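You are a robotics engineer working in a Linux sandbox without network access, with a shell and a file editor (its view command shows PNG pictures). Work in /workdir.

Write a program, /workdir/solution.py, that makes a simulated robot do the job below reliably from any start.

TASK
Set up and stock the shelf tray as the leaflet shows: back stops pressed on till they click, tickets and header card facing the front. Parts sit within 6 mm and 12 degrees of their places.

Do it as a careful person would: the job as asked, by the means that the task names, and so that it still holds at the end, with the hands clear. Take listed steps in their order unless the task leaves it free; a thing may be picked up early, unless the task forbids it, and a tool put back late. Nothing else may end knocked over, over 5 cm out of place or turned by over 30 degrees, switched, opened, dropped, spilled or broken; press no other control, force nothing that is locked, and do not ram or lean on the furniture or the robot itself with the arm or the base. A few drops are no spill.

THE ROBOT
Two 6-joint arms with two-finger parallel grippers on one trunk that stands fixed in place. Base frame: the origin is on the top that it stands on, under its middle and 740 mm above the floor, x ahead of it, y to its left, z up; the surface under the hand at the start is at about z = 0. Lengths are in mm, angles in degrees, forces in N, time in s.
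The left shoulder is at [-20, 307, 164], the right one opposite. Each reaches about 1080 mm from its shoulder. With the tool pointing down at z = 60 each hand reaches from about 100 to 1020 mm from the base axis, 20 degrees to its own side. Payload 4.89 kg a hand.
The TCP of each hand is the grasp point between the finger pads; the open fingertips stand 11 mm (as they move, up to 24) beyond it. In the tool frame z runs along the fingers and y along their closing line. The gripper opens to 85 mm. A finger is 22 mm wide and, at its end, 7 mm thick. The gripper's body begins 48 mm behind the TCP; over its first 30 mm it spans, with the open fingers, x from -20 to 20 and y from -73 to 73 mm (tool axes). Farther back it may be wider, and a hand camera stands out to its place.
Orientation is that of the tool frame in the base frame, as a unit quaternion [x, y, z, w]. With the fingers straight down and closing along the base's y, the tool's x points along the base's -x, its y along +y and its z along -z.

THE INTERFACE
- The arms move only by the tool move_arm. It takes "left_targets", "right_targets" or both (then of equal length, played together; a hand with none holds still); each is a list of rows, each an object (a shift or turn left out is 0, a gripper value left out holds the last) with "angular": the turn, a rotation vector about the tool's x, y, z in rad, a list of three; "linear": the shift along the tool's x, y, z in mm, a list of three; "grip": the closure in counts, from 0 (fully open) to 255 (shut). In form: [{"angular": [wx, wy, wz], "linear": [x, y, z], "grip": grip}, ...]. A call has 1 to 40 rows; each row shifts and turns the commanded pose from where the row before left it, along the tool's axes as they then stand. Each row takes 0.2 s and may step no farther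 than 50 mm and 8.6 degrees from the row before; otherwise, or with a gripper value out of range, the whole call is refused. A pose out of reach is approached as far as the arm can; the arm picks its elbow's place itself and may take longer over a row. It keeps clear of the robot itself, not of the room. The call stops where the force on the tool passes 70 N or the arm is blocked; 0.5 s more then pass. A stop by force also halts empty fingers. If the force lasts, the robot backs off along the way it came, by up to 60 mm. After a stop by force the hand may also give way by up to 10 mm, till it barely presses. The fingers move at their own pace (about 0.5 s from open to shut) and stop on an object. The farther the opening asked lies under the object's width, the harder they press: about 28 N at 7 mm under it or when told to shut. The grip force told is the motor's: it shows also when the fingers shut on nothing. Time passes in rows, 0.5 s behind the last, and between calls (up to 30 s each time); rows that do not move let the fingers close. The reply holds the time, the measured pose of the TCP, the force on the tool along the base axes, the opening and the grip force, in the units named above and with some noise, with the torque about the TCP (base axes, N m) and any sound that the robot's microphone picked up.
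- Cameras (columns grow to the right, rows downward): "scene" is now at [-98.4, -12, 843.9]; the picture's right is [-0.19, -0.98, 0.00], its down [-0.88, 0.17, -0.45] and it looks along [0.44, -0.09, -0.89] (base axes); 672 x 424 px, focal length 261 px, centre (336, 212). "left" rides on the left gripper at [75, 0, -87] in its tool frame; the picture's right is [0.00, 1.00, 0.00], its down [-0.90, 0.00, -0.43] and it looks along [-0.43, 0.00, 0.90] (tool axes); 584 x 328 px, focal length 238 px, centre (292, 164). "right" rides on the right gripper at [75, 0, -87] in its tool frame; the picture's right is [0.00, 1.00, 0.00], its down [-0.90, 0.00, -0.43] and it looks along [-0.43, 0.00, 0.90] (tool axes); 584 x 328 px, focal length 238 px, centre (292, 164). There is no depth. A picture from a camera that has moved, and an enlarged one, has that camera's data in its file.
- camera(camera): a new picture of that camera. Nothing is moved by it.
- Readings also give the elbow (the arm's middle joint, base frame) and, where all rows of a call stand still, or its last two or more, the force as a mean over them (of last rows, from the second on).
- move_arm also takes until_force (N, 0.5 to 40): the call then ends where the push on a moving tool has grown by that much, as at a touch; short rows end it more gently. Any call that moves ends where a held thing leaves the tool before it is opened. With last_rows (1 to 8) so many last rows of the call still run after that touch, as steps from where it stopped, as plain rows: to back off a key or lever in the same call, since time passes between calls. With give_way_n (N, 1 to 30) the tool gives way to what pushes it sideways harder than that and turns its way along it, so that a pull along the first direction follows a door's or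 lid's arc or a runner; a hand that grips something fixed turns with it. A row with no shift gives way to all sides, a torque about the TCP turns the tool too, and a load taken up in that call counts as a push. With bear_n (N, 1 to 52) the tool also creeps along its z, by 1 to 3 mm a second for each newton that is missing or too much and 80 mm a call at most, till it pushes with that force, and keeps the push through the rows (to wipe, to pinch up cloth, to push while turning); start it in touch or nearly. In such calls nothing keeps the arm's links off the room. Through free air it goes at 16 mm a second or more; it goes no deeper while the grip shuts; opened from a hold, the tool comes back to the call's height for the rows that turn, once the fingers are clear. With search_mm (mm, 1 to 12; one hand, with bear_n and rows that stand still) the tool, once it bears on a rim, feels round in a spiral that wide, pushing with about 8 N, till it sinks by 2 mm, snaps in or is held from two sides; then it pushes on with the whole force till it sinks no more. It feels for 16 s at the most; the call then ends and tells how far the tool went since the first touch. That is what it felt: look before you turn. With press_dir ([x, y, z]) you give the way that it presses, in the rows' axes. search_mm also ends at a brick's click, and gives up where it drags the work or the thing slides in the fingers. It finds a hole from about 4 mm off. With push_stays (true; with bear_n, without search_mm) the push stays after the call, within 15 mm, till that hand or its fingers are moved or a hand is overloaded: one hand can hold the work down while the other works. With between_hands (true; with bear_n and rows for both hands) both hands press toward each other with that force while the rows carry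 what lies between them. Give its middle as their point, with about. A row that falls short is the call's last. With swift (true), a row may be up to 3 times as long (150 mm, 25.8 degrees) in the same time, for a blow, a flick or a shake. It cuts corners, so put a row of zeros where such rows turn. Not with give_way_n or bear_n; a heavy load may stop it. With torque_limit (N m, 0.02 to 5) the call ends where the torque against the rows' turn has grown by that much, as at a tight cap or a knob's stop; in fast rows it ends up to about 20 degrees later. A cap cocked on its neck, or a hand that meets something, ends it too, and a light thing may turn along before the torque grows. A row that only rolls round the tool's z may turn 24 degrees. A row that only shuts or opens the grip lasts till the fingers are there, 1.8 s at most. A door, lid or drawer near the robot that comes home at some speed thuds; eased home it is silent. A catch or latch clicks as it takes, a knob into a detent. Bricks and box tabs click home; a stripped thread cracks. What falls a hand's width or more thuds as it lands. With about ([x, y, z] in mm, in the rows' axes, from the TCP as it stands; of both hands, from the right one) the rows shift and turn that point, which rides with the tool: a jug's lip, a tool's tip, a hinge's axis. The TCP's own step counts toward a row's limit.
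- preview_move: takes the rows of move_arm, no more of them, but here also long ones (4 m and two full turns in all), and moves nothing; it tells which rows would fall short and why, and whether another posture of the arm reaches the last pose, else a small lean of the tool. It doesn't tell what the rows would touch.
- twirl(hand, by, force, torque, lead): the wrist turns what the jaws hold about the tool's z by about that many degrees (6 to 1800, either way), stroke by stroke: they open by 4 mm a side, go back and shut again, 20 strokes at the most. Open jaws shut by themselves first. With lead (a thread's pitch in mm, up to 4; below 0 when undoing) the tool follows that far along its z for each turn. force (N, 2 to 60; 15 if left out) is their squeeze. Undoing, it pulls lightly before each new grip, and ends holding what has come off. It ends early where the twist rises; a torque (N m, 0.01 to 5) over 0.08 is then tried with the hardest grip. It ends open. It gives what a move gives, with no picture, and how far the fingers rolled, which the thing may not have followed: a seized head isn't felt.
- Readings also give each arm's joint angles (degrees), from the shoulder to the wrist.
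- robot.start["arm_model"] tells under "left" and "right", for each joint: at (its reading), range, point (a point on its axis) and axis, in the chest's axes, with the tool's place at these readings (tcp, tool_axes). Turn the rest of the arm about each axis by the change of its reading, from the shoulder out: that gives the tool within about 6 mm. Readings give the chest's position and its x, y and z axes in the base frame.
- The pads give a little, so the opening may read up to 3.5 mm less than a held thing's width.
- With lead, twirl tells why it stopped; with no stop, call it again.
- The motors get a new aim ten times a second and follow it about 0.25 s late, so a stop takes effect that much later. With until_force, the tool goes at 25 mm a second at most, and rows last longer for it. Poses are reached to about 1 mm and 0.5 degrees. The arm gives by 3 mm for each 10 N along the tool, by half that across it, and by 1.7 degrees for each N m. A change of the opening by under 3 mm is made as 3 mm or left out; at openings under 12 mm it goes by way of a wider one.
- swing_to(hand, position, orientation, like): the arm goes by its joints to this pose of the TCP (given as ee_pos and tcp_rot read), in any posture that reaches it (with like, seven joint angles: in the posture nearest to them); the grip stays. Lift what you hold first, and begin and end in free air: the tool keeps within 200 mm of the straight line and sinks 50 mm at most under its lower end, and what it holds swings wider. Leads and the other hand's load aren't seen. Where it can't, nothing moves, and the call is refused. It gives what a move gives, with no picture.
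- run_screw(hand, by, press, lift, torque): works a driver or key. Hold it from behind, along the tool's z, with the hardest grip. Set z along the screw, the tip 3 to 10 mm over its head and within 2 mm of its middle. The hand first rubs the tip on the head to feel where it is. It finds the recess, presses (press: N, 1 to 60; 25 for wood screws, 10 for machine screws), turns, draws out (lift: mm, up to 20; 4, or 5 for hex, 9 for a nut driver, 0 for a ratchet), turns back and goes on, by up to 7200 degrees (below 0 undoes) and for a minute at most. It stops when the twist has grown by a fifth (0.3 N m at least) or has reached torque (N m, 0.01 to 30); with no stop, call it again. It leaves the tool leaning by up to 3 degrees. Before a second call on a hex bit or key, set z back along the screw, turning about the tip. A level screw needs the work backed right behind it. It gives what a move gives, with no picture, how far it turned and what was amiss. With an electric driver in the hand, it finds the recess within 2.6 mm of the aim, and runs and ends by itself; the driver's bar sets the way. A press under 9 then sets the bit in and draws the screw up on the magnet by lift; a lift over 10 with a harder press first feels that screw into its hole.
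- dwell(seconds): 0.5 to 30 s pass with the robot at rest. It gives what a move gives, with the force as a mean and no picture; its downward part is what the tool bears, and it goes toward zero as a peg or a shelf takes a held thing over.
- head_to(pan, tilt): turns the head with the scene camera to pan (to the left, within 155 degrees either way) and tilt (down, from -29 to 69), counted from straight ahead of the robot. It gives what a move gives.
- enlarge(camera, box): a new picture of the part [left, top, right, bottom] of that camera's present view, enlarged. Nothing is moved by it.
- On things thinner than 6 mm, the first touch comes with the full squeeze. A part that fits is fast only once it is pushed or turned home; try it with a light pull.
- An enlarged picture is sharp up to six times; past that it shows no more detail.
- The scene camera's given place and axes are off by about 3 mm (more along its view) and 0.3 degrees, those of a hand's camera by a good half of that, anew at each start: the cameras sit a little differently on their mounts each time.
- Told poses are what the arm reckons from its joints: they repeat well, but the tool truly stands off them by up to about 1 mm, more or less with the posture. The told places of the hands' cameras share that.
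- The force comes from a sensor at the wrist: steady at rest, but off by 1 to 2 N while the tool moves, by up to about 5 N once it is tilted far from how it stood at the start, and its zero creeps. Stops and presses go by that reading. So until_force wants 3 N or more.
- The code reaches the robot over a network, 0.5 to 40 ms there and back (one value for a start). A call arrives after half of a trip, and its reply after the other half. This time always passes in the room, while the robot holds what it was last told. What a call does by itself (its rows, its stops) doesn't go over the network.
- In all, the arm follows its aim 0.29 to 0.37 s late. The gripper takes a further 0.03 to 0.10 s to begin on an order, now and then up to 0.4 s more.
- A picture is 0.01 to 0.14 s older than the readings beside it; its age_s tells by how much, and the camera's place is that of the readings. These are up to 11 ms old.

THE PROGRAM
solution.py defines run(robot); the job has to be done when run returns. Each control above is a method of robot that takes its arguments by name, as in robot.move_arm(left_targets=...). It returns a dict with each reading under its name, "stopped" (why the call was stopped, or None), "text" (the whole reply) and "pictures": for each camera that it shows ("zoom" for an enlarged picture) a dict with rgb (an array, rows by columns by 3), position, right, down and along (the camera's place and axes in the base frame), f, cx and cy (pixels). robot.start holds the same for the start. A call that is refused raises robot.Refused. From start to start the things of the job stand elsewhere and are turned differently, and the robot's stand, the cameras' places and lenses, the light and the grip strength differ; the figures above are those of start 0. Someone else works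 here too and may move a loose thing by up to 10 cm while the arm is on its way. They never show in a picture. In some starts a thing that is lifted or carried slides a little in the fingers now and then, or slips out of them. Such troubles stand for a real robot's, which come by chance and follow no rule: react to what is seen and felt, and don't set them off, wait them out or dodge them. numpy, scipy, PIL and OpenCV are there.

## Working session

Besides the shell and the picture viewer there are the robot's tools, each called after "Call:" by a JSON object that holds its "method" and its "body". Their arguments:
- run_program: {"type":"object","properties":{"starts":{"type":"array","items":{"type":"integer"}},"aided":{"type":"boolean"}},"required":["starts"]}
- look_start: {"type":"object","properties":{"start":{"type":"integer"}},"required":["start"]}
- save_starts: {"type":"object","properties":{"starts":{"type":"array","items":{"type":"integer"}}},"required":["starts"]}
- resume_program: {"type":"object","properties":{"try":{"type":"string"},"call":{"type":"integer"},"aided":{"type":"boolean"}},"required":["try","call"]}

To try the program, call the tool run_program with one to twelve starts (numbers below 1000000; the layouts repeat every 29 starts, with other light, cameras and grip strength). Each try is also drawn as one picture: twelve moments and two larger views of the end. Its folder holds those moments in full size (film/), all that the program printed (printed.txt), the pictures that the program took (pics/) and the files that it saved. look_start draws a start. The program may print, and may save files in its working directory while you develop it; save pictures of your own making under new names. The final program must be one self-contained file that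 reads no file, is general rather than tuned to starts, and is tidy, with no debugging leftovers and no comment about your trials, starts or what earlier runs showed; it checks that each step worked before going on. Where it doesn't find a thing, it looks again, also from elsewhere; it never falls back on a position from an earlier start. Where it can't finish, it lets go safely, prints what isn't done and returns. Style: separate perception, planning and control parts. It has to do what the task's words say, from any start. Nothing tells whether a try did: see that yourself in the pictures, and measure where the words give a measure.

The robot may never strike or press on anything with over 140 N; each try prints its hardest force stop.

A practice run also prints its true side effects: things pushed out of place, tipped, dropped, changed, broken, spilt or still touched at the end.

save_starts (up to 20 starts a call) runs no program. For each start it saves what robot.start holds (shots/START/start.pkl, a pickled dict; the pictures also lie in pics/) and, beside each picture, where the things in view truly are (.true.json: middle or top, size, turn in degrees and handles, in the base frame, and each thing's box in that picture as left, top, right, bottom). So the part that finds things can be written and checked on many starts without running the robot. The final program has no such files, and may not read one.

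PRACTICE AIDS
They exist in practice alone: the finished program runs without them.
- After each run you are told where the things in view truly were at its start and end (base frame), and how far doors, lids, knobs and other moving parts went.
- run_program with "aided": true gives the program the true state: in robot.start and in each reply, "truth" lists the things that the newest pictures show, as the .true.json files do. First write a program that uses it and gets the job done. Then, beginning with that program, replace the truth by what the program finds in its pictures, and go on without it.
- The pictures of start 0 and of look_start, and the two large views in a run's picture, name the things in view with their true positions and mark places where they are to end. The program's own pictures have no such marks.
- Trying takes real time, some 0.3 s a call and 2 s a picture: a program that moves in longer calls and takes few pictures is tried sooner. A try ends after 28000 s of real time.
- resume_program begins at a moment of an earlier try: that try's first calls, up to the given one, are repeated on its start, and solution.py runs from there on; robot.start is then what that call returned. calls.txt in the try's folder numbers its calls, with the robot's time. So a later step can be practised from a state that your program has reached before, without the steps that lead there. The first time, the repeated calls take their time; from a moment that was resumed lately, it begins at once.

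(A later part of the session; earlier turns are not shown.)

```bash
cd /workdir/dev; cat src/f_plan.py src/f_grasp.py
```

```text
def slack(posture, hand, obstacles, margin):
    """By how much an arm keeps clear of the room and of itself; below zero it doesn't."""
    if posture is None:
        return -99.0
    links, hand = posture.links, hand.at(posture.tool)
    root = posture.hull[posture.ROOT]
    return min(hand.clearance(obstacles, margin + 30) - margin, posture.hull[posture.BEYOND].clearance(obstacles) - 8,
               root.clearance(links[posture.WRIST]) - 8, root.clearance(hand) - 7,
               links[posture.FOREARM].clearance(hand) - 15, TRUNK.clearance(hand) - 18, TRUNK.clearance(posture.hull) - 11)


def slack_between(posture, hand, neighbour, far_hand=OPEN_HAND):
    """The same for the other arm."""
    hand, far_hand = hand.at(posture.tool), far_hand.at(neighbour.tool)
    return min(neighbour.hull.clearance(posture.hull), neighbour.hull.clearance(hand),
               posture.hull.clearance(far_hand), hand.clearance(far_hand, 60) - 7) - 18


def upright(side, pan, roll=0):
    """The posture in which an arm waits."""
    return Posture(side, (pan, 0, 30, 30, 90, roll))


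def swing(a, b):
    """The postures from one to another, with all joints moving together."""
    count = int(np.ceil(np.abs(a.joints - b.joints) @ SWEEPS / 2)) + 1
    return [Posture(a.side, joints) for joints in np.linspace(a.joints, b.joints, count + 1)]


@dataclass
class Reach:
    """A hand on a part, with a clear way to it, and the other arm's rests that leave that way clear."""
    side: str
    grasp: Grasp
    tool: np.ndarray
    rests: list
    cost: float
    way: np.ndarray = None          # the direction that the hand comes from


@dataclass
class Carry:
    part: Thing
    spot: Spot
    pick: Reach
    put: Reach
    cost: float
    meeting: np.ndarray = None      # the part's pose as it goes from one hand to the other


@contextlib.contextmanager
def supposed(part, spot):
    """For planning ahead, takes a part as set down at a spot."""
    before = dict(vars(part))
    vars(part).update(vars(spot), found=True, doubtful=False, hold=None)
    yield
    vars(part).update(before)


def cheapest(carries):
    return min(filter(None, carries), key=lambda carry: carry.cost, default=None)


def suits(grasp, spot):
    """Whether a part can be set down there from above in this grasp."""
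    tool = spot.pose @ grasp.tool
    return tool[2, 2] < -0.42 and abs(tool[2, 1]) < 0.15 and (grasp.final or not spot.slot or spot.carrier.kind is not PLATE)


class Planner:
    """Chooses hands, grasps and ways, for the world and the arms as they now stand."""

    def __init__(self, world, postures, barred=()):
        self.world, self.postures, self.barred = world, postures, barred
        self.random = np.random.default_rng(0)
        self.pans = {side: self.pan_span(postures[side]) for side in SIDES}
        self.rests = {side: self.rest_postures(side) for side in SIDES}

    def obstacles(self, *without):
        return Boxes.joined([self.world.room(), self.world.obstacles(*without)])

    def pan_span(self, posture):
        """How far an arm can pan before its shoulder meets something."""
        obstacles, now = self.world.obstacles(), posture.joints[0]

        def room(pan):
            return upright(posture.side, pan).hull[Posture.SHOULDER].clearance(obstacles)

        least = min(3.0, room(now) - 0.01)
        return [list(itertools.takewhile(lambda pan: room(pan) >= least, np.arange(now, 170 * way, way)))[-1]
                for way in (-1, 1)]

    def rest_postures(self, side):
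        low, high = self.pans[side]
        pans = sorted(set(np.clip((-135, -90, -62, -45, 0, 40, 80), low, high).round()))
        postures, obstacles = [upright(side, pan) for pan in pans], self.obstacles()
        return [posture for posture in postures if slack(posture, OPEN_HAND, obstacles, 30) > 5]

    def rests_beside(self, postures, hand):
        """The other arm's rests that leave room for these postures."""
        return [rest for rest in self.rests[other(postures[0].side)]
                if all(slack_between(posture, hand, rest) >= 0 for posture in postures)]

    def reaching(self, side, tool):
        """The posture for a pose that the arm can get to, or None."""
        posture, (low, high) = Posture.reaching(side, tool), self.pans[side]
        barred = any(side == failed and max(difference(tool, pose)) < 25 for failed, pose in self.barred)
        return posture if posture and low - 1 <= posture.joints[0] <= high + 1 and not barred else None

    def outlook(self, side, point, height, degrees):
        """A pose, with the tool at this height and turned about so far, from which the hand's camera sees a point."""
        obstacles, sight = self.obstacles(), CAMERA_MOUNT[:3, 2]
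        aimed = CAMERA_MOUNT[:3, 3] + sight * (height - CAMERA_MOUNT[2, 3]) / sight[2]
        steps = itertools.product(both_signs((0, 1, 2, 3)), both_signs((0, 1, 2, 3)), both_signs((0, 1, 2)), (0, 1, 2))
        for x, y, turns, up in sorted(steps, key=np.linalg.norm):
            tool = (shift(point[0] + x * height / 6, point[1] + y * height / 6, up * 40)
                    @ turn(Z, degrees + 20 * turns) @ DOWN @ shift(*-aimed))
            posture = self.reaching(side, tool)
            if slack(posture, OPEN_HAND, obstacles, TRAVEL_MARGIN + 5) >= 0 and self.rests_beside([posture], OPEN_HAND):
                return posture
        return None

    def reach(self, side, part, pose, grasp, gap, slanting=False):
        """How a hand with this opening comes down to the part at this pose, steeply or along its fingers, or None."""
        tool, obstacles = pose @ grasp.tool, self.obstacles(part)
        way = -tool[:3, 2] if slanting else way_out(tool)
        steps = [along(way, out) for out in (0, 104, 20, 45, 70)] + [shift(z=up) for up in (20, 40) if slanting]
        postures = [self.reaching(side, step @ tool) for step in steps]
        if None in postures:
            return None
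        least = slack(postures[0], gripper(grasp.width), obstacles, GRASP_MARGIN)
        obstacles = Boxes.joined([obstacles, part.kind.shape.boxes.at(pose)])
        for posture in postures:
            least = least if least < 0 else min(least, slack(posture, gripper(gap), obstacles, GRASP_MARGIN))
        rests = least >= 0 and self.rests_beside(postures[:2], gripper(gap))
        if not rests:
            return None
        distance = np.linalg.norm(tool[:2, 3] - base_of(side)[:2])
        return Reach(side, grasp, tool, rests, 4 / (1 + least) + max(0, distance - 750) / 80 + 3 * slanting
                     + (postures[0].joints[5] / 170) ** 4 + 2 * (1 - len(rests) / len(self.rests[other(side)])), way)

    def approach(self, side, part, grasp):
        """How an empty hand gets to a grasp on a part, or None."""
        reach = functools.partial(self.reach, side, part, part.pose, grasp, grasp.opening)
        may_slant = not grasp.low and (part.pose @ grasp.tool)[2, 2] > -0.8 and way_out(part.pose @ grasp.tool)[2] > 0.98
        return reach() or (reach(slanting=True) if may_slant else None)

    def picks(self, part):
        """The grasps on a part where it is, and a function that tells the reaches for one of them."""
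        pose, hold = part.pose, part.hold
        if hold:
            return [hold.grasp], lambda grasp: [Reach(hold.side, grasp, pose @ grasp.tool, [], 0)]

        @functools.lru_cache(maxsize=None)
        def reaches(grasp):
            return list(filter(None, (self.approach(side, part, grasp) for side in SIDES)))

        return grasps_on(part), reaches

    def vacant(self, part, spot):
        """Whether no stray part lies in the way down to a spot."""
        strays = Boxes.joined(thing.boxes for thing in self.world.things
                              if thing.kind in PARTS and thing is not part and not self.world.in_place(thing))
        return all(part.kind.shape.boxes.at(shift(z=up) @ spot.pose).clearance(strays) > 0 for up in (0, part.kind.height))

    def puts(self, part, side, grasp, spots):
        for spot in spots:
            put = suits(grasp, spot) and self.vacant(part, spot) and self.reach(side, part, spot.pose, grasp, grasp.release)
            if put:
                # A ticket is set in with the camera over the tray's front, where no carton hides the plate.
                put.cost += 2 * (spot.carrier is self.world.plate and part.kind is TICKET and grasp.tool[1, 0] > 0)
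                yield spot, put

    def direct(self, part, picks, spots):
        """The cheapest carry in one hand."""
        (grasps, reaches), carries = picks, []
        for grasp in [grasp for grasp in grasps if suits(grasp, spots[0])]:
            if any(grasp.cost > carry.cost - 1 for carry in carries) or len(carries) > 7:
                break
            carries += [Carry(part, spot, pick, put, grasp.cost + pick.cost + put.cost
                              + difference(part.pose, spot.pose)[1] / 180)
                        for pick in reaches(grasp) for spot, put in self.puts(part, pick.side, grasp, spots)]
        return cheapest(carries)

    def handed_over(self, part, picks, spots):
        """The cheapest carry in which one hand takes the part from the other."""
        grasps, reaches = picks
        starts = list(itertools.islice(itertools.chain.from_iterable(map(reaches, grasps)), 80))
        ends = [end for grasp in top_grasps(part.kind) if starts and grasp.final and grasp.opening > grasp.width + 10
                for side in SIDES for end in self.puts(part, side, grasp, spots)]
        carries = [Carry(part, spot, pick, put, 10 + pick.grasp.cost + pick.cost + put.grasp.cost + put.cost)
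                   for pick in starts for spot, put in ends if put.side != pick.side]
        apart = (carry for carry in sorted(carries, key=lambda carry: carry.cost) if share(carry.pick.grasp, carry.put.grasp))
        for carry in itertools.islice(apart, 25):
            carry.meeting = self.meeting(carry)
            if carry.meeting is not None:
                return carry
        return None

    def meeting(self, carry):
        """A pose in mid-air at which both hands can hold the part, or None."""
        reaches = carry.pick, carry.put
        left, right = (reach.grasp.tool for reach in sorted(reaches, key=lambda reach: reach.side))
        apart = unit(right[:3, 2] - left[:3, 2])
        ahead = unit(np.cross(left[:3, 2] + right[:3, 2] + 0.01 * left[:3, 0], apart))
        level, obstacles = inverse(frame(np.column_stack([ahead, apart, np.cross(ahead, apart)]))), self.obstacles(carry.part)
        for pitch, yaw, y, x in itertools.product((0, 30, 60), (0, 25, -25), (0, 150, -150, 300, -300), (380, 280, 480)):
            pose = shift(x, y, 300) @ turn(Z, yaw) @ turn(Y, -pitch) @ level
            postures = [[self.reaching(reach.side, pose @ reach.grasp.tool @ shift(z=-back)) for back in (0, 60, 120)]
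                        for reach in reaches]
            if (all(slack(posture, loaded(carry.part, reach.grasp), obstacles, 30) >= 0
                    for reach, way in zip(reaches, postures) for posture in way)
                    and postures[0][0].hull.clearance(postures[1][0].hull) > 25
                    and all(self.rests_beside(way[::2], OPEN_HAND) for way in postures)):
                return pose
        return None

    def free_points(self, part):
        """Open points on the table, the roomiest near the part first; most of them within reach of both hands."""
        (near, _), (right, left) = self.world.table
        size = part.kind.shape.size.max()
        points = table_grid(((near + 150, 600), (right + 150, left - 150)), 30, 10).reshape(-1, 3)
        room = np.minimum(self.world.obstacles(part).distance(points), 110 + size / 4)
        nearer, farther = np.sort([np.linalg.norm((points - base_of(side))[:, :2], axis=1) for side in SIDES], 0)
        worth = room - 0.15 * np.linalg.norm(points - part.position, axis=1) + 0.6 * np.minimum(nearer, 380)
        chosen = []
        for i in np.argsort(-worth):
            if (room[i] > 16 + size / 2 and nearer[i] > 250 and (len(chosen) < 3 or farther[i] < 820)
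                    and all(np.linalg.norm(points[i, :2] - point) > 80 for point in chosen)):
                chosen.append(points[i, :2])
        return chosen[:9]

    def way_stations(self, part, standing):
        """Groups of like spots where the part can stand, or lie, till it is taken anew."""
        if standing and part.kind not in (STOP, CARTON):
            return [[Spot(holder.pose @ slot.floor @ shift(z=part.kind.height / 2) @ turn(Z, flip), holder, slot)]
                    for holder in self.world.things if holder.kind in HOLDERS for slot in holder.kind.slots
                    if slot.takes(part.kind) and self.world.sitting_in(slot) in (None, part) for flip in (0, 180)]
        rests = part.kind.rests[:1] if standing else [max(lying_ways(part.kind), key=lambda rest: rest[2, :3] @ part.pose[2, :3])]
        return [[Spot(shift(*point) @ turn(Z, degrees + flip) @ rest) for flip in ((0, 180) if standing else (0,))]
                for point in self.free_points(part) for degrees in range(0, 180 if standing else 360, 60) for rest in rests]

    def next_carry(self, slots):
        """The cheapest carry towards one of these slots, by as few way stations as can be."""
        parts = [part for part in self.world.kit if part.hold] or self.world.loose_parts
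        pairs = [(part, slot) for slot in (slots if len(slots[0].kind.colours) > 1 else slots[:1])
                 for part in parts if (part.kind, part.colour) == (slot.kind, slot.colour)]
        direct = {pair: self.plan(*pair, 0) for pair in pairs}
        roundabout = filter(None, (self.plan(*pair) for pair in pairs if not direct[pair]))
        if slots[0].kind is CARTON:
            # A carton in the tray may stand in a shoulder's way, so those that change hands are fetched first.
            carry = next(roundabout, None) or cheapest(direct.values())
        else:
            carry = cheapest(direct.values()) or next(roundabout, None)
        carry = carry or self.make_room(pairs)
        if carry:
            carry.put.rests = self.open_rests(carry)
        return carry

    def make_room(self, pairs):
        """A carry that takes aside a part which keeps a hand or a shoulder from one of these parts and slots."""
        wanted = [part for part, _ in pairs]
        for part in self.world.loose_parts:
            if part not in wanted and not part.carrier and not any(other_part.hold for other_part in wanted):
                with supposed(part, Spot(shift(z=-1000))):
                    later = Planner(self.world, self.postures, self.barred)
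                    helps = any(later.plan(*pair, 1) for pair in pairs)
                carry = helps and self.set_down(part)
                if carry:
                    return carry
        return None

    def open_rests(self, carry):
        """Those rests of the idle arm from which it still gets to the most parts after this carry."""
        with supposed(carry.part, carry.spot):
            busy, obstacles = Posture.reaching(carry.put.side, carry.put.tool), self.world.obstacles()
            rests = [rest for rest in carry.put.rests if rest.hull[Posture.SHOULDER].clearance(obstacles) > 2]
            spans = [tuple(np.round(self.pan_span(rest), -1)) for rest in rests]
            if len(set(spans)) < 2:
                return rests or carry.put.rests
            counts = {}
            for span, rest in dict(zip(spans, rests)).items():
                later = Planner(self.world, {busy.side: busy, rest.side: rest})
                counts[span] = sum(any(map(reaches, grasps)) for grasps, reaches in map(later.picks, self.world.loose_parts))
        return [rest for rest, span in zip(rests, spans) if counts[span] == max(counts.values())]

    def plan(self, part, slot, stops=2):
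        """The next carry towards a slot of the plate, by at most so many way stations."""
        plate, picks = self.world.plate, self.picks(part)
        spots = [Spot(seat, plate, slot) for seat in self.world.seats(slot)]
        carry = not part.doubtful and self.direct(part, picks, spots)
        if carry or not stops:
            return carry or None
        return (self.detour(part, slot, self.direct, picks, True, 0)
                or not part.doubtful and self.handed_over(part, picks, spots)
                or self.detour(part, slot, self.handed_over, picks, True, 0)
                or stops > 1 and self.detour(part, slot, self.direct, picks, False, 1) or None)

    def detour(self, part, slot, means, picks, standing, stops):
        """The best carry to a way station from which the part can go on."""
        options = []
        for spots in self.way_stations(part, standing):
            first = means(part, picks, spots)
            if first:
                with supposed(part, first.spot):
                    second = self.plan(part, slot, stops)
                if second:
                    first.cost += second.cost
                    options.append(first)
            if len(options) >= 3:
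                break
        return cheapest(options)

    def set_down(self, part):
        """A carry of a part to any spot where it stays."""
        picks, stations = self.picks(part), self.way_stations(part, True) + self.way_stations(part, False)
        return next(filter(None, (self.direct(part, picks, spots) for spots in stations)), None)

    def route(self, start, goal, hand, neighbour, far_hand, *without):
        """Legs of tool poses from one posture to another, or None."""
        obstacles, corners = self.obstacles(*without), hand.corners().reshape(-1, 3)
        low, high = self.pans[start.side]

        def room(posture):
            own = slack(posture, hand, obstacles, TRAVEL_MARGIN)
            return own if posture is None else min(own, slack_between(posture, hand, neighbour, far_hand))

        def in_the_open(posture):
            return (posture is not None and low - 2 <= posture.joints[0] <= high + 2
                    and apply(posture.tool, corners)[:, 2].min() >= TRAVEL_HEIGHT and room(posture) >= -4)

        def clear(postures):
            return all(in_the_open(postures[i]) for i in self.random.permutation(len(postures)))

        def rises(end):
            """Ways up from an end that come out into the open: straight, or else bent towards the shoulder."""
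            way, least = [end], min(room(end), -TRAVEL_MARGIN) - 3
            inward = unit((base_of(end.side) - end.tool[:3, 3]) * (1, 1, 0))
            while way[-1] and (len(way) == 1 or way[-1].tool[2, 3] < 520):
                if in_the_open(way[-1]):
                    yield list(way)
                    least = -4
                up, bent = (Posture.reaching(end.side, along(step, 20) @ way[-1].tool) for step in (Z, 0.5 * Z + inward))
                way.append(up if room(up) >= least else bent if room(bent) >= -4 else None)

        def legs(*ways):
            return [[posture.tool for posture in way] for way in ways if len(way) > 1]

        def branch(tree, via):
            """Joins a posture to the nearest end in a tree of ways; gives the ways that lead to it, or None."""
            end, ways = min(tree, key=lambda node: np.abs(node[0].joints - via.joints) @ SWEEPS + 25 * len(node[1]))
            if not clear(swing(end, via)):
                return None
            tree.append((via, ways + [swing(end, via)]))
            return tree[-1][1]

        ups, downs = list(rises(start)), list(rises(goal))
        if not ups or not downs:
            return None
        pairs = [[min(ways, key=lambda way: abs(way[-1].tool[2, 3] - height)) for ways in (ups, downs)]
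                 for height in range(90, 541, 25)]
        for up, down in pairs:
            across = swing(up[-1], down[-1])
            if clear(across):
                return legs(up, across, down[::-1])
        trees = [[(way[-1], [way]) for way in ways] for ways in zip(*pairs)]
        for _ in range(400):
            up, down = pairs[self.random.integers(len(pairs))]
            joints = up[-1].joints + (down[-1].joints - up[-1].joints) * self.random.uniform(-0.1, 1.1, 6)
            joints[:3] += self.random.normal(0, 22, 3)
            joints[3:5] = joints[1] + joints[2], 90
            via = Posture.reaching(start.side, Posture(start.side, joints).tool)
            if not in_the_open(via):
                continue
            out, back = (branch(tree, via) for tree in trees)
            if out and back:
                return legs(*out, *(way[::-1] for way in back[::-1]))
        return None


# =====================================================================================
# PLANNING. A part goes to its place in one carry, or by way of a spot where it is taken anew.
# =====================================================================================

TRAVEL_MARGIN = 18.0        # between the hand with its load and the room, on the way
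TRAVEL_HEIGHT = 100.0       # of their lowest point, on the way
GRASP_MARGIN = 1.0          # between the fingers and the neighbours of what they take
SWEEPS = (1, 1, 0.7, 0.4, 0.4, 0.25)        # how much of the arm each joint moves
PAD = np.array([(x, 0.0, -z) for x in np.arange(-10.5, 11) for z in np.arange(0.5, 30)])    # from the fingertips


@dataclass(eq=False)
class Grasp:
    tool: np.ndarray        # in the part's frame
    width: float
    opening: float          # of the fingers on their way to the part
    cost: float
    final: bool = False     # fit for putting the part into the tray
    low: bool = False       # the fingertips go down to what the part lies on

    @property
    def squeeze(self):
        """The opening to ask for: thin parts are held by their faces with all force, others gently."""
        return 0.0 if self.width < 10 else self.width - 3.5

    @property
    def release(self):
        return max(self.width + 6, 14)


def way_out(tool):
    """The steepest way up that runs along the pads."""
    return unit(Z - tool[2, 1] * tool[:3, 1])


def along(way, distance):
    return shift(*(way * distance))


def both_signs(values):
    return sorted({sign * value for value in values for sign in (-1, 1)})


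def pinches(spot, closing, approach, width, cost, **flags):
    """The grasps whose fingertips end at the spot, coming along the approach."""
    for axis, (play, more) in itertools.product((closing, -closing), ((13, 0), (7, 3))):
        tool = frame(np.column_stack([np.cross(axis, approach), axis, approach]), spot)
        yield Grasp(tool @ shift(z=-fingertip(width)), width, min(max(width + play, 13), OPEN), cost + more, **flags)


# Closing axis, depth of the fingertips, offsets across, leans, cost, fit for the tray.
GRASP_STYLES = {
    STOP: [(Y, 28, (0,), (0, 15), 0, True), (Y, 28, (0,), (30, 45, 60), 2, False),
           (X, 28, (0,), (0, 20, 40, 60), 3, False)],
    DIVIDER: [(Y, 24, (14, 24, 34), (0, 15, 30, 45, 60), 0, True)],
    FENCE: [(Y, 18, (0,), (0, 15, 30), 0, True), (Y, 18, (LANE,), (0, 15), 5, True)],
    CARTON: [(Y, 13.5, (0,), (0,), 0, True), (Y, 24, (0, 14), (0, 20, 40), 1, False),
             (X, 24, (0, 8), (0, 20, 40), 2, False)],
    TICKET: [(X, 16, (0,), (0, 5, 10, 20, 30, 40, 50, 55, 60), 0, True), (Y, 15, (0,), (0, 20, 40, 60), 4, False)],
    HEADER: [(Y, 28, (0,), (0, 15, 30, 45), 0, True)],
}


@functools.lru_cache(maxsize=None)
def top_grasps(kind):
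    """Grasps on a part's top end."""
    grasps = []
    for closing, depth, offsets, leans, cost, final in GRASP_STYLES[kind]:
        width = 8.0 if kind is STOP and closing is Y else kind.shape.size @ closing
        for offset, lean in itertools.product(both_signs(offsets), both_signs(leans)):
            approach = apply(turn(closing, lean), -Z)
            height = kind.height / 2 - depth + 8 + 5.5 * abs(np.sin(np.radians(lean)))
            spot = offset * np.cross(closing, Z) + height * Z + 8 * approach
            grasps += pinches(spot, closing, approach, width,
                              cost + abs(lean) / 8 + (abs(offset) - offsets[0]) / 5, final=final)
    return grasps


def pinch_on(boxes, tips, closing):
    """Pads with their tips at this pose: the area that they would hold, its width, and where its middle lies."""
    points = np.abs(boxes.local(apply(tips, PAD))) * (1 - closing)
    met = (points <= boxes.halves[:, None]).all(2)
    if not met.any():
        return 0, 0, 0
    ends = boxes[met.any(1)].corners() @ closing
    outermost = (ends.min(1) < ends.min() + 1, ends.max(1) > ends.max() - 1)
    return min(met[met.any(1)][rows].any(0).sum() for rows in outermost), np.ptp(ends), (ends.min() + ends.max()) / 2


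def low_grasps(part):
    """Grasps on a part that lies anyhow: the pads' leading edge goes down beside it."""
    shape, up = part.kind.shape, part.pose[2, :3]
    for closing in (axis for axis in (X, Y, Z) if abs(up @ axis) < 0.87 and shape.size @ axis < 75):
        down = -unit(up - (up @ closing) * closing)
        level = np.cross(closing, down)
        for offset, lean in itertools.product(both_signs((0, 0.25, 0.5)), both_signs((0, 25, 45, 60))):
            ray = offset * (shape.corners @ level).max() * level + np.arange(-130, 130, 0.25)[:, None] * down
            ray = ray[shape.boxes.distance(ray) < 0.01]
            approach = apply(turn(closing, lean), down)
            axes = np.column_stack([np.cross(closing, approach), closing, approach])
            if not len(ray) or approach @ up > -0.42:
                continue
            room = (apply(part.pose, ray[0])[2] - GRASP_MARGIN - 0.1) / -(down @ up)
            for depth in sorted({min(depth, room) for depth in (20, 9, 4.5, 2.9)}):
                spot = ray[0] + depth * down - 11 * np.sign(np.round(axes[:, 0] @ down, 3)) * axes[:, 0]
                area, width, middle = pinch_on(shape.boxes, frame(axes, spot), closing)
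                if area >= 7:
                    cost = 3 + abs(lean) / 25 + 3 * abs(offset) + 12 / np.sqrt(area)
                    yield from pinches(spot + middle * closing, closing, approach, width, cost, low=depth < 5 or room < 20)


def grasps_on(part):
    """The grasps that come from above, cheapest first."""
    grasps = [grasp for grasp in top_grasps(part.kind) if (part.pose @ grasp.tool)[2, 2] < -0.45]
    if part.pose[2, 2] < 0.98:
        grasps += low_grasps(part)
    return sorted(grasps, key=lambda grasp: grasp.cost)


def share(one, other):
    """Whether two hands can come to these grasps and leave them, each while the other holds on."""
    return all(gripper(one.opening).at(one.tool @ shift(z=-a)).clearance(gripper(other.opening).at(other.tool @ shift(z=-b))) > 6
               for a, b in ((0, 0), (0, 25), (0, 50), (25, 0), (50, 0)))


def loaded(part, grasp):
    """The hand's boxes with the part in it."""
    return Boxes.joined([gripper(grasp.width), part.kind.shape.boxes.at(inverse(grasp.tool))])


def lying_ways(kind):
    """The poses in which a part stays on the bare table, with each of its like faces down."""
    return [rest @ flip for rest in kind.rests for flip in (frame(), turn(Z, 180))]
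```

```bash
cd /workdir/dev; cat src/b_kit.py src/b_world.py src/g_control.py
```

```text
# =====================================================================================
# THE KIT, as the leaflet draws it. A part's frame lies in its middle, with x along its
# length and z up; its front looks along -y. Other things have theirs on the underside.
# =====================================================================================

COLOURS = ("purple", "green", "red")        # of the lanes, left to right, seen from the front
LANE = 74.1                                 # from one lane to the next
PLATE_TOP, HOLDER_TOP = 12.0, 8.0


class Shape:
    """A rigid body: boxes for clearances and sight, an outline for fitting to pictures."""

    def __init__(self, spans, bodies=None, lines=(), spacing=3.0):
        self.boxes = spans if isinstance(spans, Boxes) else Boxes.spanning(*spans)
        self.bodies = self.boxes.corners() if bodies is None else np.array(bodies, float)
        self.outline = Outline(self.bodies, spacing, lines)
        self.corners = self.bodies.reshape(-1, 3)
        self.size = np.ptp(self.corners, axis=0)


@dataclass(eq=False)
class Kind:
    name: str
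    shape: Shape
    colours: tuple                          # that it comes in
    rests: tuple = (frame(),)               # ways to stay on the bare table
    has_front: bool = False
    slots: tuple = ()

    @property
    def height(self):
        return self.shape.size[2]


@dataclass(eq=False)
class Slot:
    """A place for a part on the plate or in a holder."""
    kind: Kind
    floor: np.ndarray
    rim: float                              # how far what takes the part stands above the floor
    colour: str = None

    @property
    def seat(self):
        return self.floor @ shift(z=self.kind.height / 2)

    def takes(self, kind):
        """Whether such a part can wait here: a ticket stands in any shallow slot."""
        return kind is self.kind or kind is TICKET and self.rim < TICKET.height / 2


def centred(length, depth, height):
    return (-length / 2, length / 2, -depth / 2, depth / 2, -height / 2, height / 2)


def footed(length, depth, height):
    return (-length / 2, length / 2, -depth / 2, depth / 2, 0, height)


FLAT = (shift(z=2) @ turn(X, 90),)
STOP = Kind("back stop", Shape([(-17, 17, -10, 10, -36, -20.2), (-21.8, 21.8, -3.8, 3.8, -20, 35.8)], spacing=2),
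            ("orange",), (shift(z=36), shift(z=7.8) @ turn(X, 96)))
DIVIDER = Kind("divider", Shape(
    [(-60, 60, -2, 2, -27.5, 12.5), (-52, 52, -2, 2, 12, 20), (-45, 45, -2, 2, 12, 27.5)],
    [[(s * x, y, z) for s in (-1, 1) for y in (-2, 2) for x, z in ((60, -27.5), (60, 12.5), (45, 27.5))]]),
    ("grey",), FLAT)
FENCE = Kind("fence", Shape([centred(226, 4, 36)]), ("grey",), FLAT)
CARTON = Kind("carton", Shape([centred(58, 42, 88)]), COLOURS,
              (shift(z=44), shift(z=21) @ turn(X, 90), shift(z=29) @ turn(Y, 90)))
TICKET = Kind("ticket", Shape([centred(50, 4, 32)], spacing=2), COLOURS, FLAT, True)
HEADER = Kind("header card", Shape([centred(200, 4, 130)]), ("teal",), FLAT + (shift(z=2) @ turn(X, -90),), True)
PARTS = (STOP, DIVIDER, FENCE, CARTON, TICKET, HEADER)


def slot_walls(slot, play, wall):
    """The block round a slot."""
    length, depth = slot.kind.shape.size[:2] + 2 * (np.array(play) + wall)
    return Boxes.spanning(footed(length, depth, slot.rim)).at(slot.floor)


def plate_kind():
    """The plate. Its slots are in the order of the leaflet's steps."""
    def row(kind, y, rim, lanes=(0,), degrees=0):
        return [Slot(kind, shift(k * LANE, y, PLATE_TOP) @ turn(Z, degrees), rim, colour)
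                for k, colour in zip(lanes, itertools.cycle(kind.colours))]

    slots = (row(STOP, 0.6, 8, (-1, 0, 1)) + row(DIVIDER, 8.5, 12, (-1.5, -0.5, 0.5, 1.5), 90) + row(FENCE, -62, 12)
             + row(CARTON, -33, 0, (-1, 0, 1)) + row(TICKET, -85.6, 8, (-1, 0, 1)) + row(HEADER, 84, 24))
    boxes, lines = [Boxes.spanning(footed(270, 190, PLATE_TOP))], []
    for slot in slots:
        if slot.kind is STOP:
            boxes.append(Boxes.spanning(footed(23.8, 9.8, 7.5)).at(slot.floor))
        elif slot.kind is not CARTON:
            wall, mouth = (4, 4.1) if slot.kind is HEADER else (3, 3.7)
            boxes.append(slot_walls(slot, (0.5, 0.5), wall))
            half = slot.kind.shape.size[0] / 2 + 0.5
            lines += [(*apply(slot.floor, [(-half, y, slot.rim), (half, y, slot.rim)]), Z, Z) for y in (-mouth, mouth)]
    return Kind("plate", Shape(Boxes.joined(boxes), lines=lines, spacing=4.0), ("grey",), slots=slots)


def holder_kind(kind, length, depth, rim, places):
    slots = [Slot(kind, shift(x, y, HOLDER_TOP), rim) for x, y in places]
    boxes = [Boxes.spanning(footed(length, depth, HOLDER_TOP))] + [slot_walls(slot, (3, 1.2), 4.2) for slot in slots]
    return Kind(f"{kind.name} holder", Shape(Boxes.joined(boxes), spacing=4.0), ("wood",), slots=slots)


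PLATE = plate_kind()
HOLDERS = (holder_kind(HEADER, 225, 60, 32, [(0, 0)]),
           holder_kind(DIVIDER, 150, 140, 12, [(0, y) for y in (-51, -17, 17, 51)]),
           holder_kind(FENCE, 250, 45, 12, [(0, 0)]),
           holder_kind(TICKET, 230, 40, 12, [(x, 0) for x in (-75, 0, 75)]))
LEAFLET = Kind("leaflet", Shape(Boxes.spanning(centred(420, 5, 326)).at(shift(z=133) @ turn(X, -36))), ("grey",))
STOCK_BOX = Kind("stock box", Shape([footed(110, 65, 75)]), ("yellow",))


@dataclass(eq=False)
class Thing:
    kind: Kind
    colour: str
    pose: np.ndarray = field(default_factory=frame)
    carrier: "Thing" = None                 # the plate or holder that it sits in
    slot: Slot = None
    found: bool = False                     # whether its pose is known
    doubtful: bool = False                  # whether it has to be looked at before it goes into the tray
    hold: "Hold" = None                     # while it is in a hand

    @property
    def name(self):
        return f"{self.colour} {self.kind.name}" if len(self.kind.colours) > 1 else self.kind.name

    @property
    def boxes(self):
        return self.kind.shape.boxes.at(self.pose)

    @property
    def position(self):
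        return self.pose[:3, 3]


@dataclass
class Spot:
    """Somewhere for a part to rest."""
    pose: np.ndarray
    carrier: Thing = None
    slot: Slot = None


def whole_kit():
    """All that belongs on the table, what is easiest to find first."""
    kit = [Thing(kind, colour) for kind in (LEAFLET, STOCK_BOX, STOCK_BOX, PLATE, HOLDERS[0], CARTON, *HOLDERS[1:],
                                            STOP, STOP, STOP) for colour in kind.colours]
    return kit + [Thing(slot.kind, None, slot.seat, holder, slot, doubtful=slot.kind.has_front)
                  for holder in kit if holder.kind in HOLDERS for slot in holder.kind.slots]


class World:
    """What is known about the things on the table."""

    def __init__(self, table):
        self.table = table                  # its spans in x and y
        self.kit = whole_kit()
        self.plate = next(thing for thing in self.kit if thing.kind is PLATE)

    @property
    def things(self):
        return [thing for thing in self.kit if thing.found]

    @property
    def missing(self):
        return [thing for thing in self.kit if not (thing.found or thing.carrier or thing.hold)]

    @property
    def loose_parts(self):
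        return [thing for thing in self.kit if thing.kind in PARTS and (thing.found or thing.hold) and not self.in_place(thing)]

    def in_place(self, part):
        """Whether a part sits in the tray as the leaflet shows."""
        if part.carrier is not self.plate or part.colour != part.slot.colour or part.doubtful:
            return False
        offsets = [difference(seat, part.pose) for seat in self.seats(part.slot)]
        return any(distance < 4 and degrees < 7 for distance, degrees in offsets)

    def seats(self, slot):
        """The right poses for a part in a slot of the plate."""
        return [self.plate.pose @ slot.seat @ flip for flip in FLIPS[:1 if slot.kind.has_front else 2]]

    def open_slots(self, slots):
        return [slot for slot in slots if not any(part.slot is slot and self.in_place(part) for part in self.kit)]

    def riders(self, carrier):
        return [thing for thing in self.kit if thing.carrier is carrier]

    def sitting_in(self, slot):
        return next((thing for thing in self.kit if thing.slot is slot), None)

    def move(self, thing, pose):
        for rider in self.riders(thing):
            rider.pose, rider.found = pose @ inverse(thing.pose) @ rider.pose, True
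        thing.pose, thing.found = pose, True

    def lose(self, thing):
        for lost in [thing] + self.riders(thing):
            lost.found = False

    def obstacles(self, *without):
        return Boxes.joined([MAST_FOOT] + [thing.boxes for thing in self.things if thing not in without])

    def room(self):
        """The table's top, and the walls that may stand behind it and to its left."""
        (_, far), (_, left) = self.table
        return Boxes.spanning((-2000, 2000, -2000, 2000, -100, 0), (-2000, 2000, left + 35, 2000, 0, 2000),
                              (far - 8, 2000, -2000, 2000, 0, 2000))


# =====================================================================================
# CONTROL
# =====================================================================================

class Setback(Exception):
    """A step didn't work; the job looks again and goes on from what it finds."""


def paced(poses, step, angle=7.0):
    """Row by row along a way, starting and ending softly."""
    lengths = [max(d / step, a / angle, 1e-6) for d, a in map(difference, poses, poses[1:])]
    marks = np.concatenate([[0], np.cumsum(lengths)])
    for count in itertools.count(1):
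        speeds = np.minimum(1, np.minimum(np.arange(count) + 1, count - np.arange(count)) / 3)
        if speeds.sum() >= marks[-1]:
            break
    spots = np.interp(np.cumsum(speeds) / speeds.sum() * marks[-1], marks, np.arange(len(poses)))
    starts = np.minimum(spots.astype(int), len(poses) - 2)
    return [between(poses[i], poses[i + 1], spot - i) for i, spot in zip(starts, spots)]


@dataclass(eq=False)
class Hold:
    side: str
    part: Thing
    grasp: Grasp
    pose: np.ndarray        # of the part, in the tool's frame


class Arm:
    """One arm and its gripper. Rows are steps from the commanded pose, so that is kept track of."""

    def __init__(self, robot, side, readings):
        self.robot, self.side, self.readings = robot, side, readings
        self.aim, self.hold, self.clicked = self.tool, None, False

    def reading(self, name):
        return self.readings[f"{self.side}_{name}"]

    @property
    def tool(self):
        return frame(Rotation.from_quat(self.reading("tcp_rot")).as_matrix(), self.reading("ee_pos"))

    @property
    def posture(self):
        return Posture(self.side, np.delete(self.reading("joint angles"), 2))

    @property
    def gap(self):
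        return self.reading("finger_gap")

    @property
    def hand(self):
        """The gripper's boxes with what it holds, in the tool's frame."""
        held = [self.hold.part.kind.shape.boxes.at(self.hold.pose)] if self.hold else []
        return Boxes.joined([gripper(round(self.gap))] + held)

    def grips(self, width):
        return max(width - 4, 2) < self.gap < width + 2.5 and self.reading("grasp_force") > 4

    def play(self, poses, gap=None, **options):
        """One row for each pose, with the fingers set in the last ones; tells why it was stopped."""
        steps = [inverse(a) @ b for a, b in zip([self.aim] + poses, poses)]
        rows = [{"linear": step[:3, 3].tolist(), "angular": rotation_vector(step).tolist()} for step in steps]
        if gap is not None:
            rows[-3:][0]["grip"] = int(np.clip(round(3 * (OPEN - gap)), 0, 255))
        for first in range(0, len(rows), 40):
            self.readings.update(self.robot.move_arm(**{f"{self.side}_targets": rows[first:first + 40]}, **options))
            self.clicked |= any(sound in self.readings["text"] for sound in ("snap", "click"))
            if self.readings["stopped"]:
                break
        self.aim = self.tool if self.readings["stopped"] else poses[-1]
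        if self.hold:
            self.hold.part.pose = self.tool @ self.hold.pose
            if not self.grips(self.hold.grasp.width):
                raise Setback(f"the {self.forget_hold().part.name} slipped out of the fingers")
        return self.readings["stopped"]

    def settle(self):
        """In free air the tool stands on its aim, so what lies between them is partly a wrong belief."""
        distance, degrees = difference(self.aim, self.tool)
        aim = between(self.aim, self.tool, 0.15 if degrees < 1.2 else 1.0)
        aim[:3, 3] = between(self.aim, self.tool, 1 - 0.5 / max(distance, 1.0))[:3, 3]
        self.aim = aim

    def follow(self, legs, gap=None, step=40.0):
        """Goes along the legs of a route, through free air."""
        poses = [self.aim]
        for leg in legs:
            poses += paced([poses[-1]] + leg[1:], step)
        if not legs and gap is None:
            return
        stopped = self.play(poses[1:] or poses, gap)
        missed = difference(self.tool, poses[-1])[0] > 15
        self.settle()
        if stopped or missed:
            raise Setback(f"the {self.side} arm didn't get through: {stopped or 'it fell short'}")

    def go(self, tool, step=25.0):
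        self.follow([[self.aim, tool]], step=step)

    def move_by(self, offset, step=20.0):
        self.go(shift(*offset) @ self.aim, step)

    def feel(self, tool, way, force, step=5.0):
        """Goes to the line that leads out from a pose, then along it to the pose; tells whether it met something."""
        out = (self.aim - tool)[:3, 3] @ way
        poses = paced([self.aim, along(way, out) @ tool], 10.0, 4.0)
        poses += [along(way, rest) @ tool for rest in np.linspace(out, 0, min(int(abs(out) / step), 32) + 2)[1:]]
        met = self.play(poses, until_force=force) is not None
        if not met and difference(self.tool, tool)[0] > 8:
            met, self.aim = True, self.tool
        on_line = along(way, (self.tool - tool)[:3, 3] @ way) @ tool
        if met and max(difference(on_line, self.tool)) < 2.5:
            self.aim = on_line
        return met

    def set_gap(self, gap):
        self.play([self.aim], gap)

    def take_hold(self, part, grasp):
        """Shuts the fingers, which centres and squares the part between them."""
        off = inverse(part.pose @ grasp.tool) @ self.tool
        self.set_gap(grasp.squeeze)
        if not self.grips(grasp.width):
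            raise Setback(f"the fingers didn't get hold of the {part.name}")
        off = shift(off[0, 3], 0, off[2, 3]) @ turn(Y, np.degrees(rotation_vector(off)[1]))
        self.hold = part.hold = Hold(self.side, part, grasp, inverse(grasp.tool @ off))
        part.carrier, part.slot, part.found = None, None, False

    def forget_hold(self):
        hold, self.hold = self.hold, None
        if hold.part.hold is hold:
            hold.part.hold = None
        return hold

    def let_go(self):
        self.set_gap(self.forget_hold().grasp.release)


class Cameras:
    """Takes pictures, and knows for each what the robot itself hides."""

    def __init__(self, robot, arms):
        self.robot, self.arms = robot, arms
        self.whole = dict(robot.start["pictures"])
        self.lenses = {"scene": Lens(0.25), "left": Lens(), "right": Lens()}

    def view_of(self, name, picture):
        arms = self.arms.values()
        return View(picture, self.lenses[name], Boxes.joined([MAST_FOOT] + [arm.hand.at(arm.tool) for arm in arms]),
                    Balls.joined([MAST] + [arm.posture.links for arm in arms]))

    def take(self, name, around=None):
        """A picture, enlarged round the given points if these lie close together."""
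        whole = self.whole[name]
        size = np.array(whole["rgb"].shape[1::-1])
        if around is not None:
            pose = self.arms[name].tool @ CAMERA_MOUNT if name in SIDES else camera_pose(whole)
            local = apply(inverse(pose), np.reshape(around, (-1, 3)))
            pixels = np.clip(local[:, :2] / np.maximum(local[:, 2:], 1) * whole["f"] + size / 2, 0, size)
            span = size * np.clip((np.ptp(pixels, axis=0) / size).max(), 0.2, 1)
            if span[0] < 0.85 * size[0]:
                corner = np.clip((pixels.min(0) + pixels.max(0) - span) / 2, 0, size - span)
                box = [int(value) for value in (*corner, *(corner + span))]
                return self.view_of(name, self.robot.enlarge(camera=name, box=box)["pictures"]["zoom"])
        self.whole[name] = self.robot.camera(camera=name)["pictures"][name]
        view = self.view_of(name, self.whole[name])
        view.balance()
        return view
```

```bash
cd /workdir/dev; cat src/e_fit.py src/e_track.py
```

```text
class EdgeScan:
    """Looks across the visible edges of a shape in one view for edges in the picture."""

    def __init__(self, view, shape, pose, reach, others, member=None):
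        line, spin = shape.outline, pose[:3, :3].T
        points = apply(pose, line.points)
        sight = unit(view.eye - points)
        facing = [(n @ spin * sight).sum(1) > 0.02 for n in (line.one, line.other)]
        pixels, _ = view.project(points)
        keep = np.nonzero((facing[0] | facing[1]) & view.covers(pixels))[0]
        solid = Boxes.joined([shape.boxes.grown(-0.25).at(pose), view.blockers, others])
        keep = keep[~(solid.hide(points[keep], view.eye) | view.arms.hide(points[keep], view.eye))]
        self.view, self.count = view, len(keep)
        self.local, self.points = line.points[keep], points[keep]
        if not self.count:
            return
        self.pixels, self.scale = view.project(self.points)
        along = unit(view.project(self.points + line.tangents[keep] @ spin)[0] - self.pixels)
        outward = view.project(self.points + (line.one + line.other)[keep] @ spin)[0] - self.pixels
        across = along[:, ::-1] * (1, -1)
        self.across = across * np.where((across * outward).sum(1) < 0, -1, 1)[:, None]
        self.step = 0.5 * np.median(self.scale)
        half = int(np.ceil(reach / self.step)) + 4
        self.offsets = np.arange(-half, half + 1) * self.step
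        spots = self.pixels[:, None] + self.across[:, None] * (self.offsets / self.scale[:, None])[..., None]
        tones = sum(sample(view.tones, spots + k * along[:, None]) for k in (-1.5, 0, 1.5)) / 3
        slope = np.linalg.norm(np.gradient(tones, axis=1), axis=2) * 2
        before, after = np.roll(slope, 1, 1), np.roll(slope, -1, 1)
        self.strength = slope ** 2 / (slope ** 2 + 0.035 ** 2) * ((slope >= before) & (slope > after))
        self.strength[:, [0, -1]] = 0
        self.peaks = self.offsets + self.step * np.clip(
            0.5 * (before - after) / (before - 2 * slope + after - 1e-9), -0.5, 0.5)
        if member is not None:
            fits = sample(member, spots)
            inner, outer = np.roll(fits, 4, 1), np.roll(fits, -4, 1)
            crease = (facing[0] & facing[1])[keep, None]
            self.strength *= inner * np.where(crease, 0.6 * outer, 1 - 0.6 * outer)

    def motion(self, points):
        """How far across the edges (mm) the scan's points have gone if they now lie there."""
        return ((self.view.project(points)[0] - self.pixels) * self.across).sum(1) * self.scale

    def response(self, blur):
        """Nearness to an edge of the picture, at each offset."""
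        spread = max(blur, 2 * self.step) / self.step
        taps = np.arange(-int(2 * spread) - 1, int(2 * spread) + 2)
        shape = np.exp(-0.5 * (taps / spread) ** 2)
        return np.max([w * np.roll(self.strength, k, 1) for k, w in zip(taps, shape)], 0)

    def nearest(self, expected, width):
        """Offset and weight of the likeliest edge near the expected offsets."""
        width = max(width, 2 * self.step)
        weights = self.strength * np.exp(-0.5 * ((self.peaks - expected[:, None]) / width) ** 2)
        rows, best = np.arange(self.count), weights.argmax(1)
        return self.peaks[rows, best], weights[rows, best]


@dataclass
class Fit:
    pose: np.ndarray
    support: float = 0.0        # share of the visible outline that lies on an edge
    count: int = 0
    doubt: np.ndarray = None    # rough error along each free direction
    scans: list = ()


def fit_outline(views, shape, pose, freedoms, reach, others=None, colour=None, pivot=None):
    """Moves a shape till its edges lie on the pictures' edges.

    freedoms are steps (see nudge) in the pivot's frame; the search covers plus and minus
    each of them, and reach is the farthest that this moves an edge.
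    """
    others = Boxes.spanning() if others is None else others
    pivot = frame(position=pose[:3, 3]) if pivot is None else pivot
    freedoms = np.array(freedoms, float)
    amounts = np.zeros(len(freedoms))

    def moved(amounts):
        return pivot @ nudge(amounts @ freedoms) @ inverse(pivot) @ pose

    def scan(reach):
        scans = [EdgeScan(v, shape, moved(amounts), reach, others, colour and v.member(colour)) for v in views]
        scans = [s for s in scans if s.count]
        return scans, [np.column_stack([s.motion(apply(moved(amounts + 0.01 * e), s.local)) / 0.01
                                        for e in np.eye(len(freedoms))]) for s in scans]

    scans, slopes = scan(reach)
    if sum(s.count for s in scans) < 8:
        return Fit(pose, doubt=np.full(len(freedoms), 99.0))
    levers = np.percentile(np.abs(np.concatenate(slopes)), 90, axis=0)
    pace = max(0.45, reach / 11, 2 * min(s.step for s in scans))
    most = {3: 12, 4: 4}.get(len(freedoms), 1)
    grid = np.array(list(itertools.product(
        *[np.linspace(-1, 1, 2 * int(np.clip(np.ceil(lever / pace), 1, most)) + 1) for lever in levers])))
    pace = max(pace, levers.max() / most / 2)
    scores = np.zeros(len(grid))
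    for s, slope in zip(scans, slopes):
        rows = np.arange(0, s.count, 1 + s.count // 500)
        columns = np.rint(grid @ slope[rows].T / s.step).astype(int) + len(s.offsets) // 2
        scores += s.response(0.6 * pace)[rows, np.clip(columns, 0, len(s.offsets) - 1)].mean(1) * s.count
    amounts = grid[np.argmax(scores * (1 - 0.01 * (grid ** 2).sum(1)))]

    scans, slopes = scan(2.5 * pace)
    if sum(s.count for s in scans) < 8:
        return Fit(pose, doubt=np.full(len(freedoms), 99.0))
    slope, more = np.concatenate(slopes), np.zeros(len(freedoms))
    noise = np.concatenate([np.maximum(s.scale, 0.3) for s in scans])
    for width in np.geomspace(pace, 0.3, 6):
        found, weights = np.concatenate([s.nearest(k @ more, width) for s, k in zip(scans, slopes)], 1)
        weighted = slope * (weights / noise ** 2 / 6)[:, None]
        normal = weighted.T @ slope + np.eye(len(freedoms))
        more = np.linalg.solve(normal, weighted.T @ found - amounts)
    doubt = np.sqrt(np.diag(np.linalg.inv(normal))) * np.abs(freedoms).max(1)
    return Fit(moved(amounts + more), weights.mean(), len(weights), doubt, scans)


def on_table(shift_by, turn_by):
    """The freedoms of a thing that rests on the table."""
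    return [(shift_by, 0, 0, 0, 0, 0), (0, shift_by, 0, 0, 0, 0), (0, 0, 0, 0, 0, turn_by)]


def calibrate(views, plate, others):
    """The error of a hand camera's mount and the plate's pose, from views with the hand turned.

    The unknowns: the plate's shift and turn, the mount's error, and how far the arm stands off in each view.
    """
    spreads = np.array([5, 5, 2, 1.8, 1.8, 2.5, 0.15, 0.15, 0.15] + [0.4, 0.4] * len(views))

    def placed(values):
        """Mounts the cameras accordingly; gives the plate's pose for each view, and last its mean pose."""
        for view in views:
            view.pose = view.told @ nudge(values[3:9])
        return [shift(*off) @ plate @ shift(*values[:2]) @ turn(Z, values[2]) for off in [*values[9:].reshape(-1, 2), (0, 0)]]

    def fits(values, reach):
        return [fit_outline([view], PLATE.shape, pose, on_table(reach, reach / 5), 1.3 * reach, others)
                for view, pose in zip(views, placed(values))]

    values = max((np.eye(len(spreads))[5] * depth for depth in (0, -2.5, 2.5, -5, 5)),
                 key=lambda values: sum(fit.support for fit in fits(values, 7)))
    for reach in (7.0, 2.5, 1.5):
        marks = []
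        for i, fit in enumerate(fits(values, reach)):
            if fit.support > 0.3:
                scan = EdgeScan(views[i], PLATE.shape, fit.pose, 2.0, others)
                offsets, weights = scan.nearest(np.zeros(scan.count), 0.5)
                marks.append((i, scan, offsets, np.sqrt(weights / 12) / np.maximum(scan.scale, 0.4)))
        if len(marks) < 3:
            return None

        def misses(values):
            poses = placed(values)
            return np.concatenate([(scan.motion(apply(poses[i], scan.local)) - offsets) * weights
                                   for i, scan, offsets, weights in marks] + [values / spreads])

        values = least_squares(misses, values, x_scale=spreads, max_nfev=10).x
    return values[3:9], placed(values)[-1]


def anyhow(shift_by, turn_by):
    """The freedoms of a part that leans on others."""
    return np.diag([shift_by] * 3 + [turn_by] * 3)


def free_seats(world, part):
    """Wherever the part may have dropped in. A back stop sits only where it was pressed on."""
    return [Spot(carrier.pose @ slot.seat, carrier, slot) for carrier in world.things for slot in carrier.kind.slots
            if slot is part.slot or slot.kind is part.kind is not STOP and not world.sitting_in(slot)]


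def search_fallen(views, world, part):
    """By its colour, the likeliest pose of a part that may lie or lean anyhow near where it last was."""
    sights, skin = [Sight(view, world, [part]) for view in views], skin_of(part.kind, (part.colour,))
    shape, spans = part.kind.shape, part.position[:2, None] + (-280, 280)
    random, size, count = np.random.default_rng(0), shape.size.max(), 20000
    spots = np.array([spot for z in (8, 35, 70) for spot in hot_spots(sights, (part.colour,), spans, z, size, 4)])
    poses = np.tile(np.eye(4), (count, 1, 1))
    angles = random.normal(size=(count, 3)) * (999, 10 if size > 100 else 999, 999)
    poses[:, :3, :3] = Rotation.from_euler("ZYX", angles, degrees=True).as_matrix()
    poses[:, :3, 3] = random.choice(spots, count) + random.normal(0, size / 8, (count, 3))
    poses[:, 2, 3] = random.exponential(10, count) - (poses[:, 2, :3] @ shape.corners.T).min(1)
    starts = [*poses[np.argsort(-merit(sights, skin.thinned(), poses))[:40]], part.pose,
              search(sights, skin, part.kind, spans).pose] + [seat.pose for seat in free_seats(world, part)]

    def score(poses):
        sunk = np.maximum(-(poses[:, 2, :3] @ shape.corners.T + poses[:, 2, 3:]).min(1) - 1, 0)
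        return merit(sights, skin, poses) - sunk * skin.area / 20

    best = climb(score, np.array(starts), anyhow(size / 16, 8), 24)[0]
    return climb(score, np.array([best @ flip for flip in FLIPS]), anyhow(size / 24, 5), 24, keep=4)[0]


def fit_part(views, world, part, pose, freedoms):
    return fit_outline(views, part.kind.shape, pose, freedoms, 5, world.obstacles(part), (part.colour,))


def likely_poses(views, world, part):
    """Where a lost part may be, in a slot or anyhow; the poses that the most edges bear out come first."""
    near = [view for view in views if view.lens.trust == 1] or views
    fits = [fit_part(near, world, part, seat.pose, on_table(3, 2)) for seat in free_seats(world, part)]
    fits = [fit for fit in fits if fit.support > 0.4]
    fits.append(fit_part(near, world, part, search_fallen(views, world, part), anyhow(3, 3)))
    return [fit.pose for fit in sorted(fits, key=lambda fit: -fit.support * fit.count)]


def levelled(pose, like):
    """The pose with the tilt and height of another, or None if they differ much."""
    axis = np.cross(like[2, :3], pose[2, :3])
    degrees = np.degrees(np.arctan2(np.linalg.norm(axis), like[2, :3] @ pose[2, :3]))
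    if degrees < 4 and abs(pose[2, 3] - like[2, 3]) < 3:
        return shift(z=like[2, 3] - pose[2, 3]) @ pose @ turn(unit(axis), degrees)
    return None


def least_moved(kind, pose, last):
    """Of the poses that look alike, the one that a part most likely took if it toppled over its foot."""
    def effort(pose):
        feet = apply(pose, -kind.height / 2 * Z) - apply(last, -kind.height / 2 * Z)
        return np.linalg.norm(feet[:2]) + difference(pose, last)[1] / 10 - 20 * pose[2, 2]

    return min((pose @ flip for flip in FLIPS[:2 if kind in (STOP, DIVIDER) else 4]), key=effort)


def fit_fallen(views, world, part, pose):
    """Fits a part to the edges in close views: the spot where it rests, and how well they bear that out."""
    def fitted(pose, freedoms):
        return fit_part(views, world, part, pose, freedoms)

    fit = max((fitted(fitted(pose @ flip, anyhow(3, 3)).pose, anyhow(1.5, 1.5))
               for flip in (FLIPS[::2] if part.kind is DIVIDER else FLIPS[:1])), key=lambda fit: fit.support)
    seats = [seat for seat in free_seats(world, part) if difference(seat.pose, fit.pose)[0] < 6]
    levels = (levelled(fit.pose, rest @ flip) for rest in [seat.pose for seat in seats] or part.kind.rests for flip in FLIPS)
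    fit = next((fitted(level, on_table(2, 2)) for level in levels if level is not None), fit)
    spot = seats[0] if seats else Spot(fit.pose)
    spot.pose = least_moved(part.kind, fit.pose, part.pose)
    return spot, fit.support


def lettered(rows):
    """Whether brightness goes up and down along a row."""
    trend = np.polynomial.polynomial.polyfit(np.arange(rows.shape[1]), rows.T, 2)
    return (rows - np.polynomial.polynomial.polyval(np.arange(rows.shape[1]), trend)).std(1).max() > 0.045


def dark_foot(rows):
    return rows[0].mean() < rows[-1].mean() - 0.15


def pale_foot(rows):
    return rows[0].mean() > rows[-1].mean() + 0.25


# What is printed on a part: a test, the face (turned so far from the front) and the patch on it (x0, x1, z0, z1).
PRINTS = {
    TICKET: [(lettered, 0, patch) for patch in ((-20, -8, 9, 13), (8, 20, 9, 13), (-12, 12, -1, 1))],
    HEADER: [(pale_foot, 0, (x, x + 50, -12, 58)) for x in (-80, -25, 30)],
    CARTON: [(dark_foot, degrees, (-14, 14, -40, 40)) for degrees in (0, 90, 180, 270)],
}


def print_votes(view, others, kind, pose):
    """How many printed patches the view shows as they should be at this pose, less those that it shows otherwise."""
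    votes = 0
    for test, degrees, (x0, x1, z0, z1) in PRINTS[kind]:
        face = pose @ turn(Z, degrees) @ shift(y=-kind.shape.size[int(degrees % 180 == 0)] / 2)
        xs, zs = np.meshgrid(np.linspace(x0, x1, 25), np.linspace(z0, z1, 7))
        points = apply(face, np.dstack([xs, 0 * xs, zs]))
        pixels, scale = view.project(points)
        corners = points[::3, ::6].reshape(-1, 3)
        if (unit(face[:3, 3] - view.eye) @ face[:3, 1] > 0.28 and scale.max() < (x1 - x0) / 15
                and view.shows(corners, -5).all() and not others.hide(corners, view.eye).any()):
            votes += 1 if test(sample(view.tones, pixels).mean(2)) else -1
    return votes


def orient_by_print(views, world, part):
    """Turns a part's pose the way that its print speaks for; tells by how many votes, or 0 if that is open."""
    flips = {TICKET: FLIPS, HEADER: FLIPS[:2], CARTON: FLIPS[::2]}[part.kind]
    votes = [sum(print_votes(view, world.obstacles(part), part.kind, part.pose @ flip) for view in views) for flip in flips]
    part.pose = part.pose @ flips[np.argmax(votes)]
    return max(votes) - max(sorted(votes)[-2], 0) if max(votes) > 0 else 0
```

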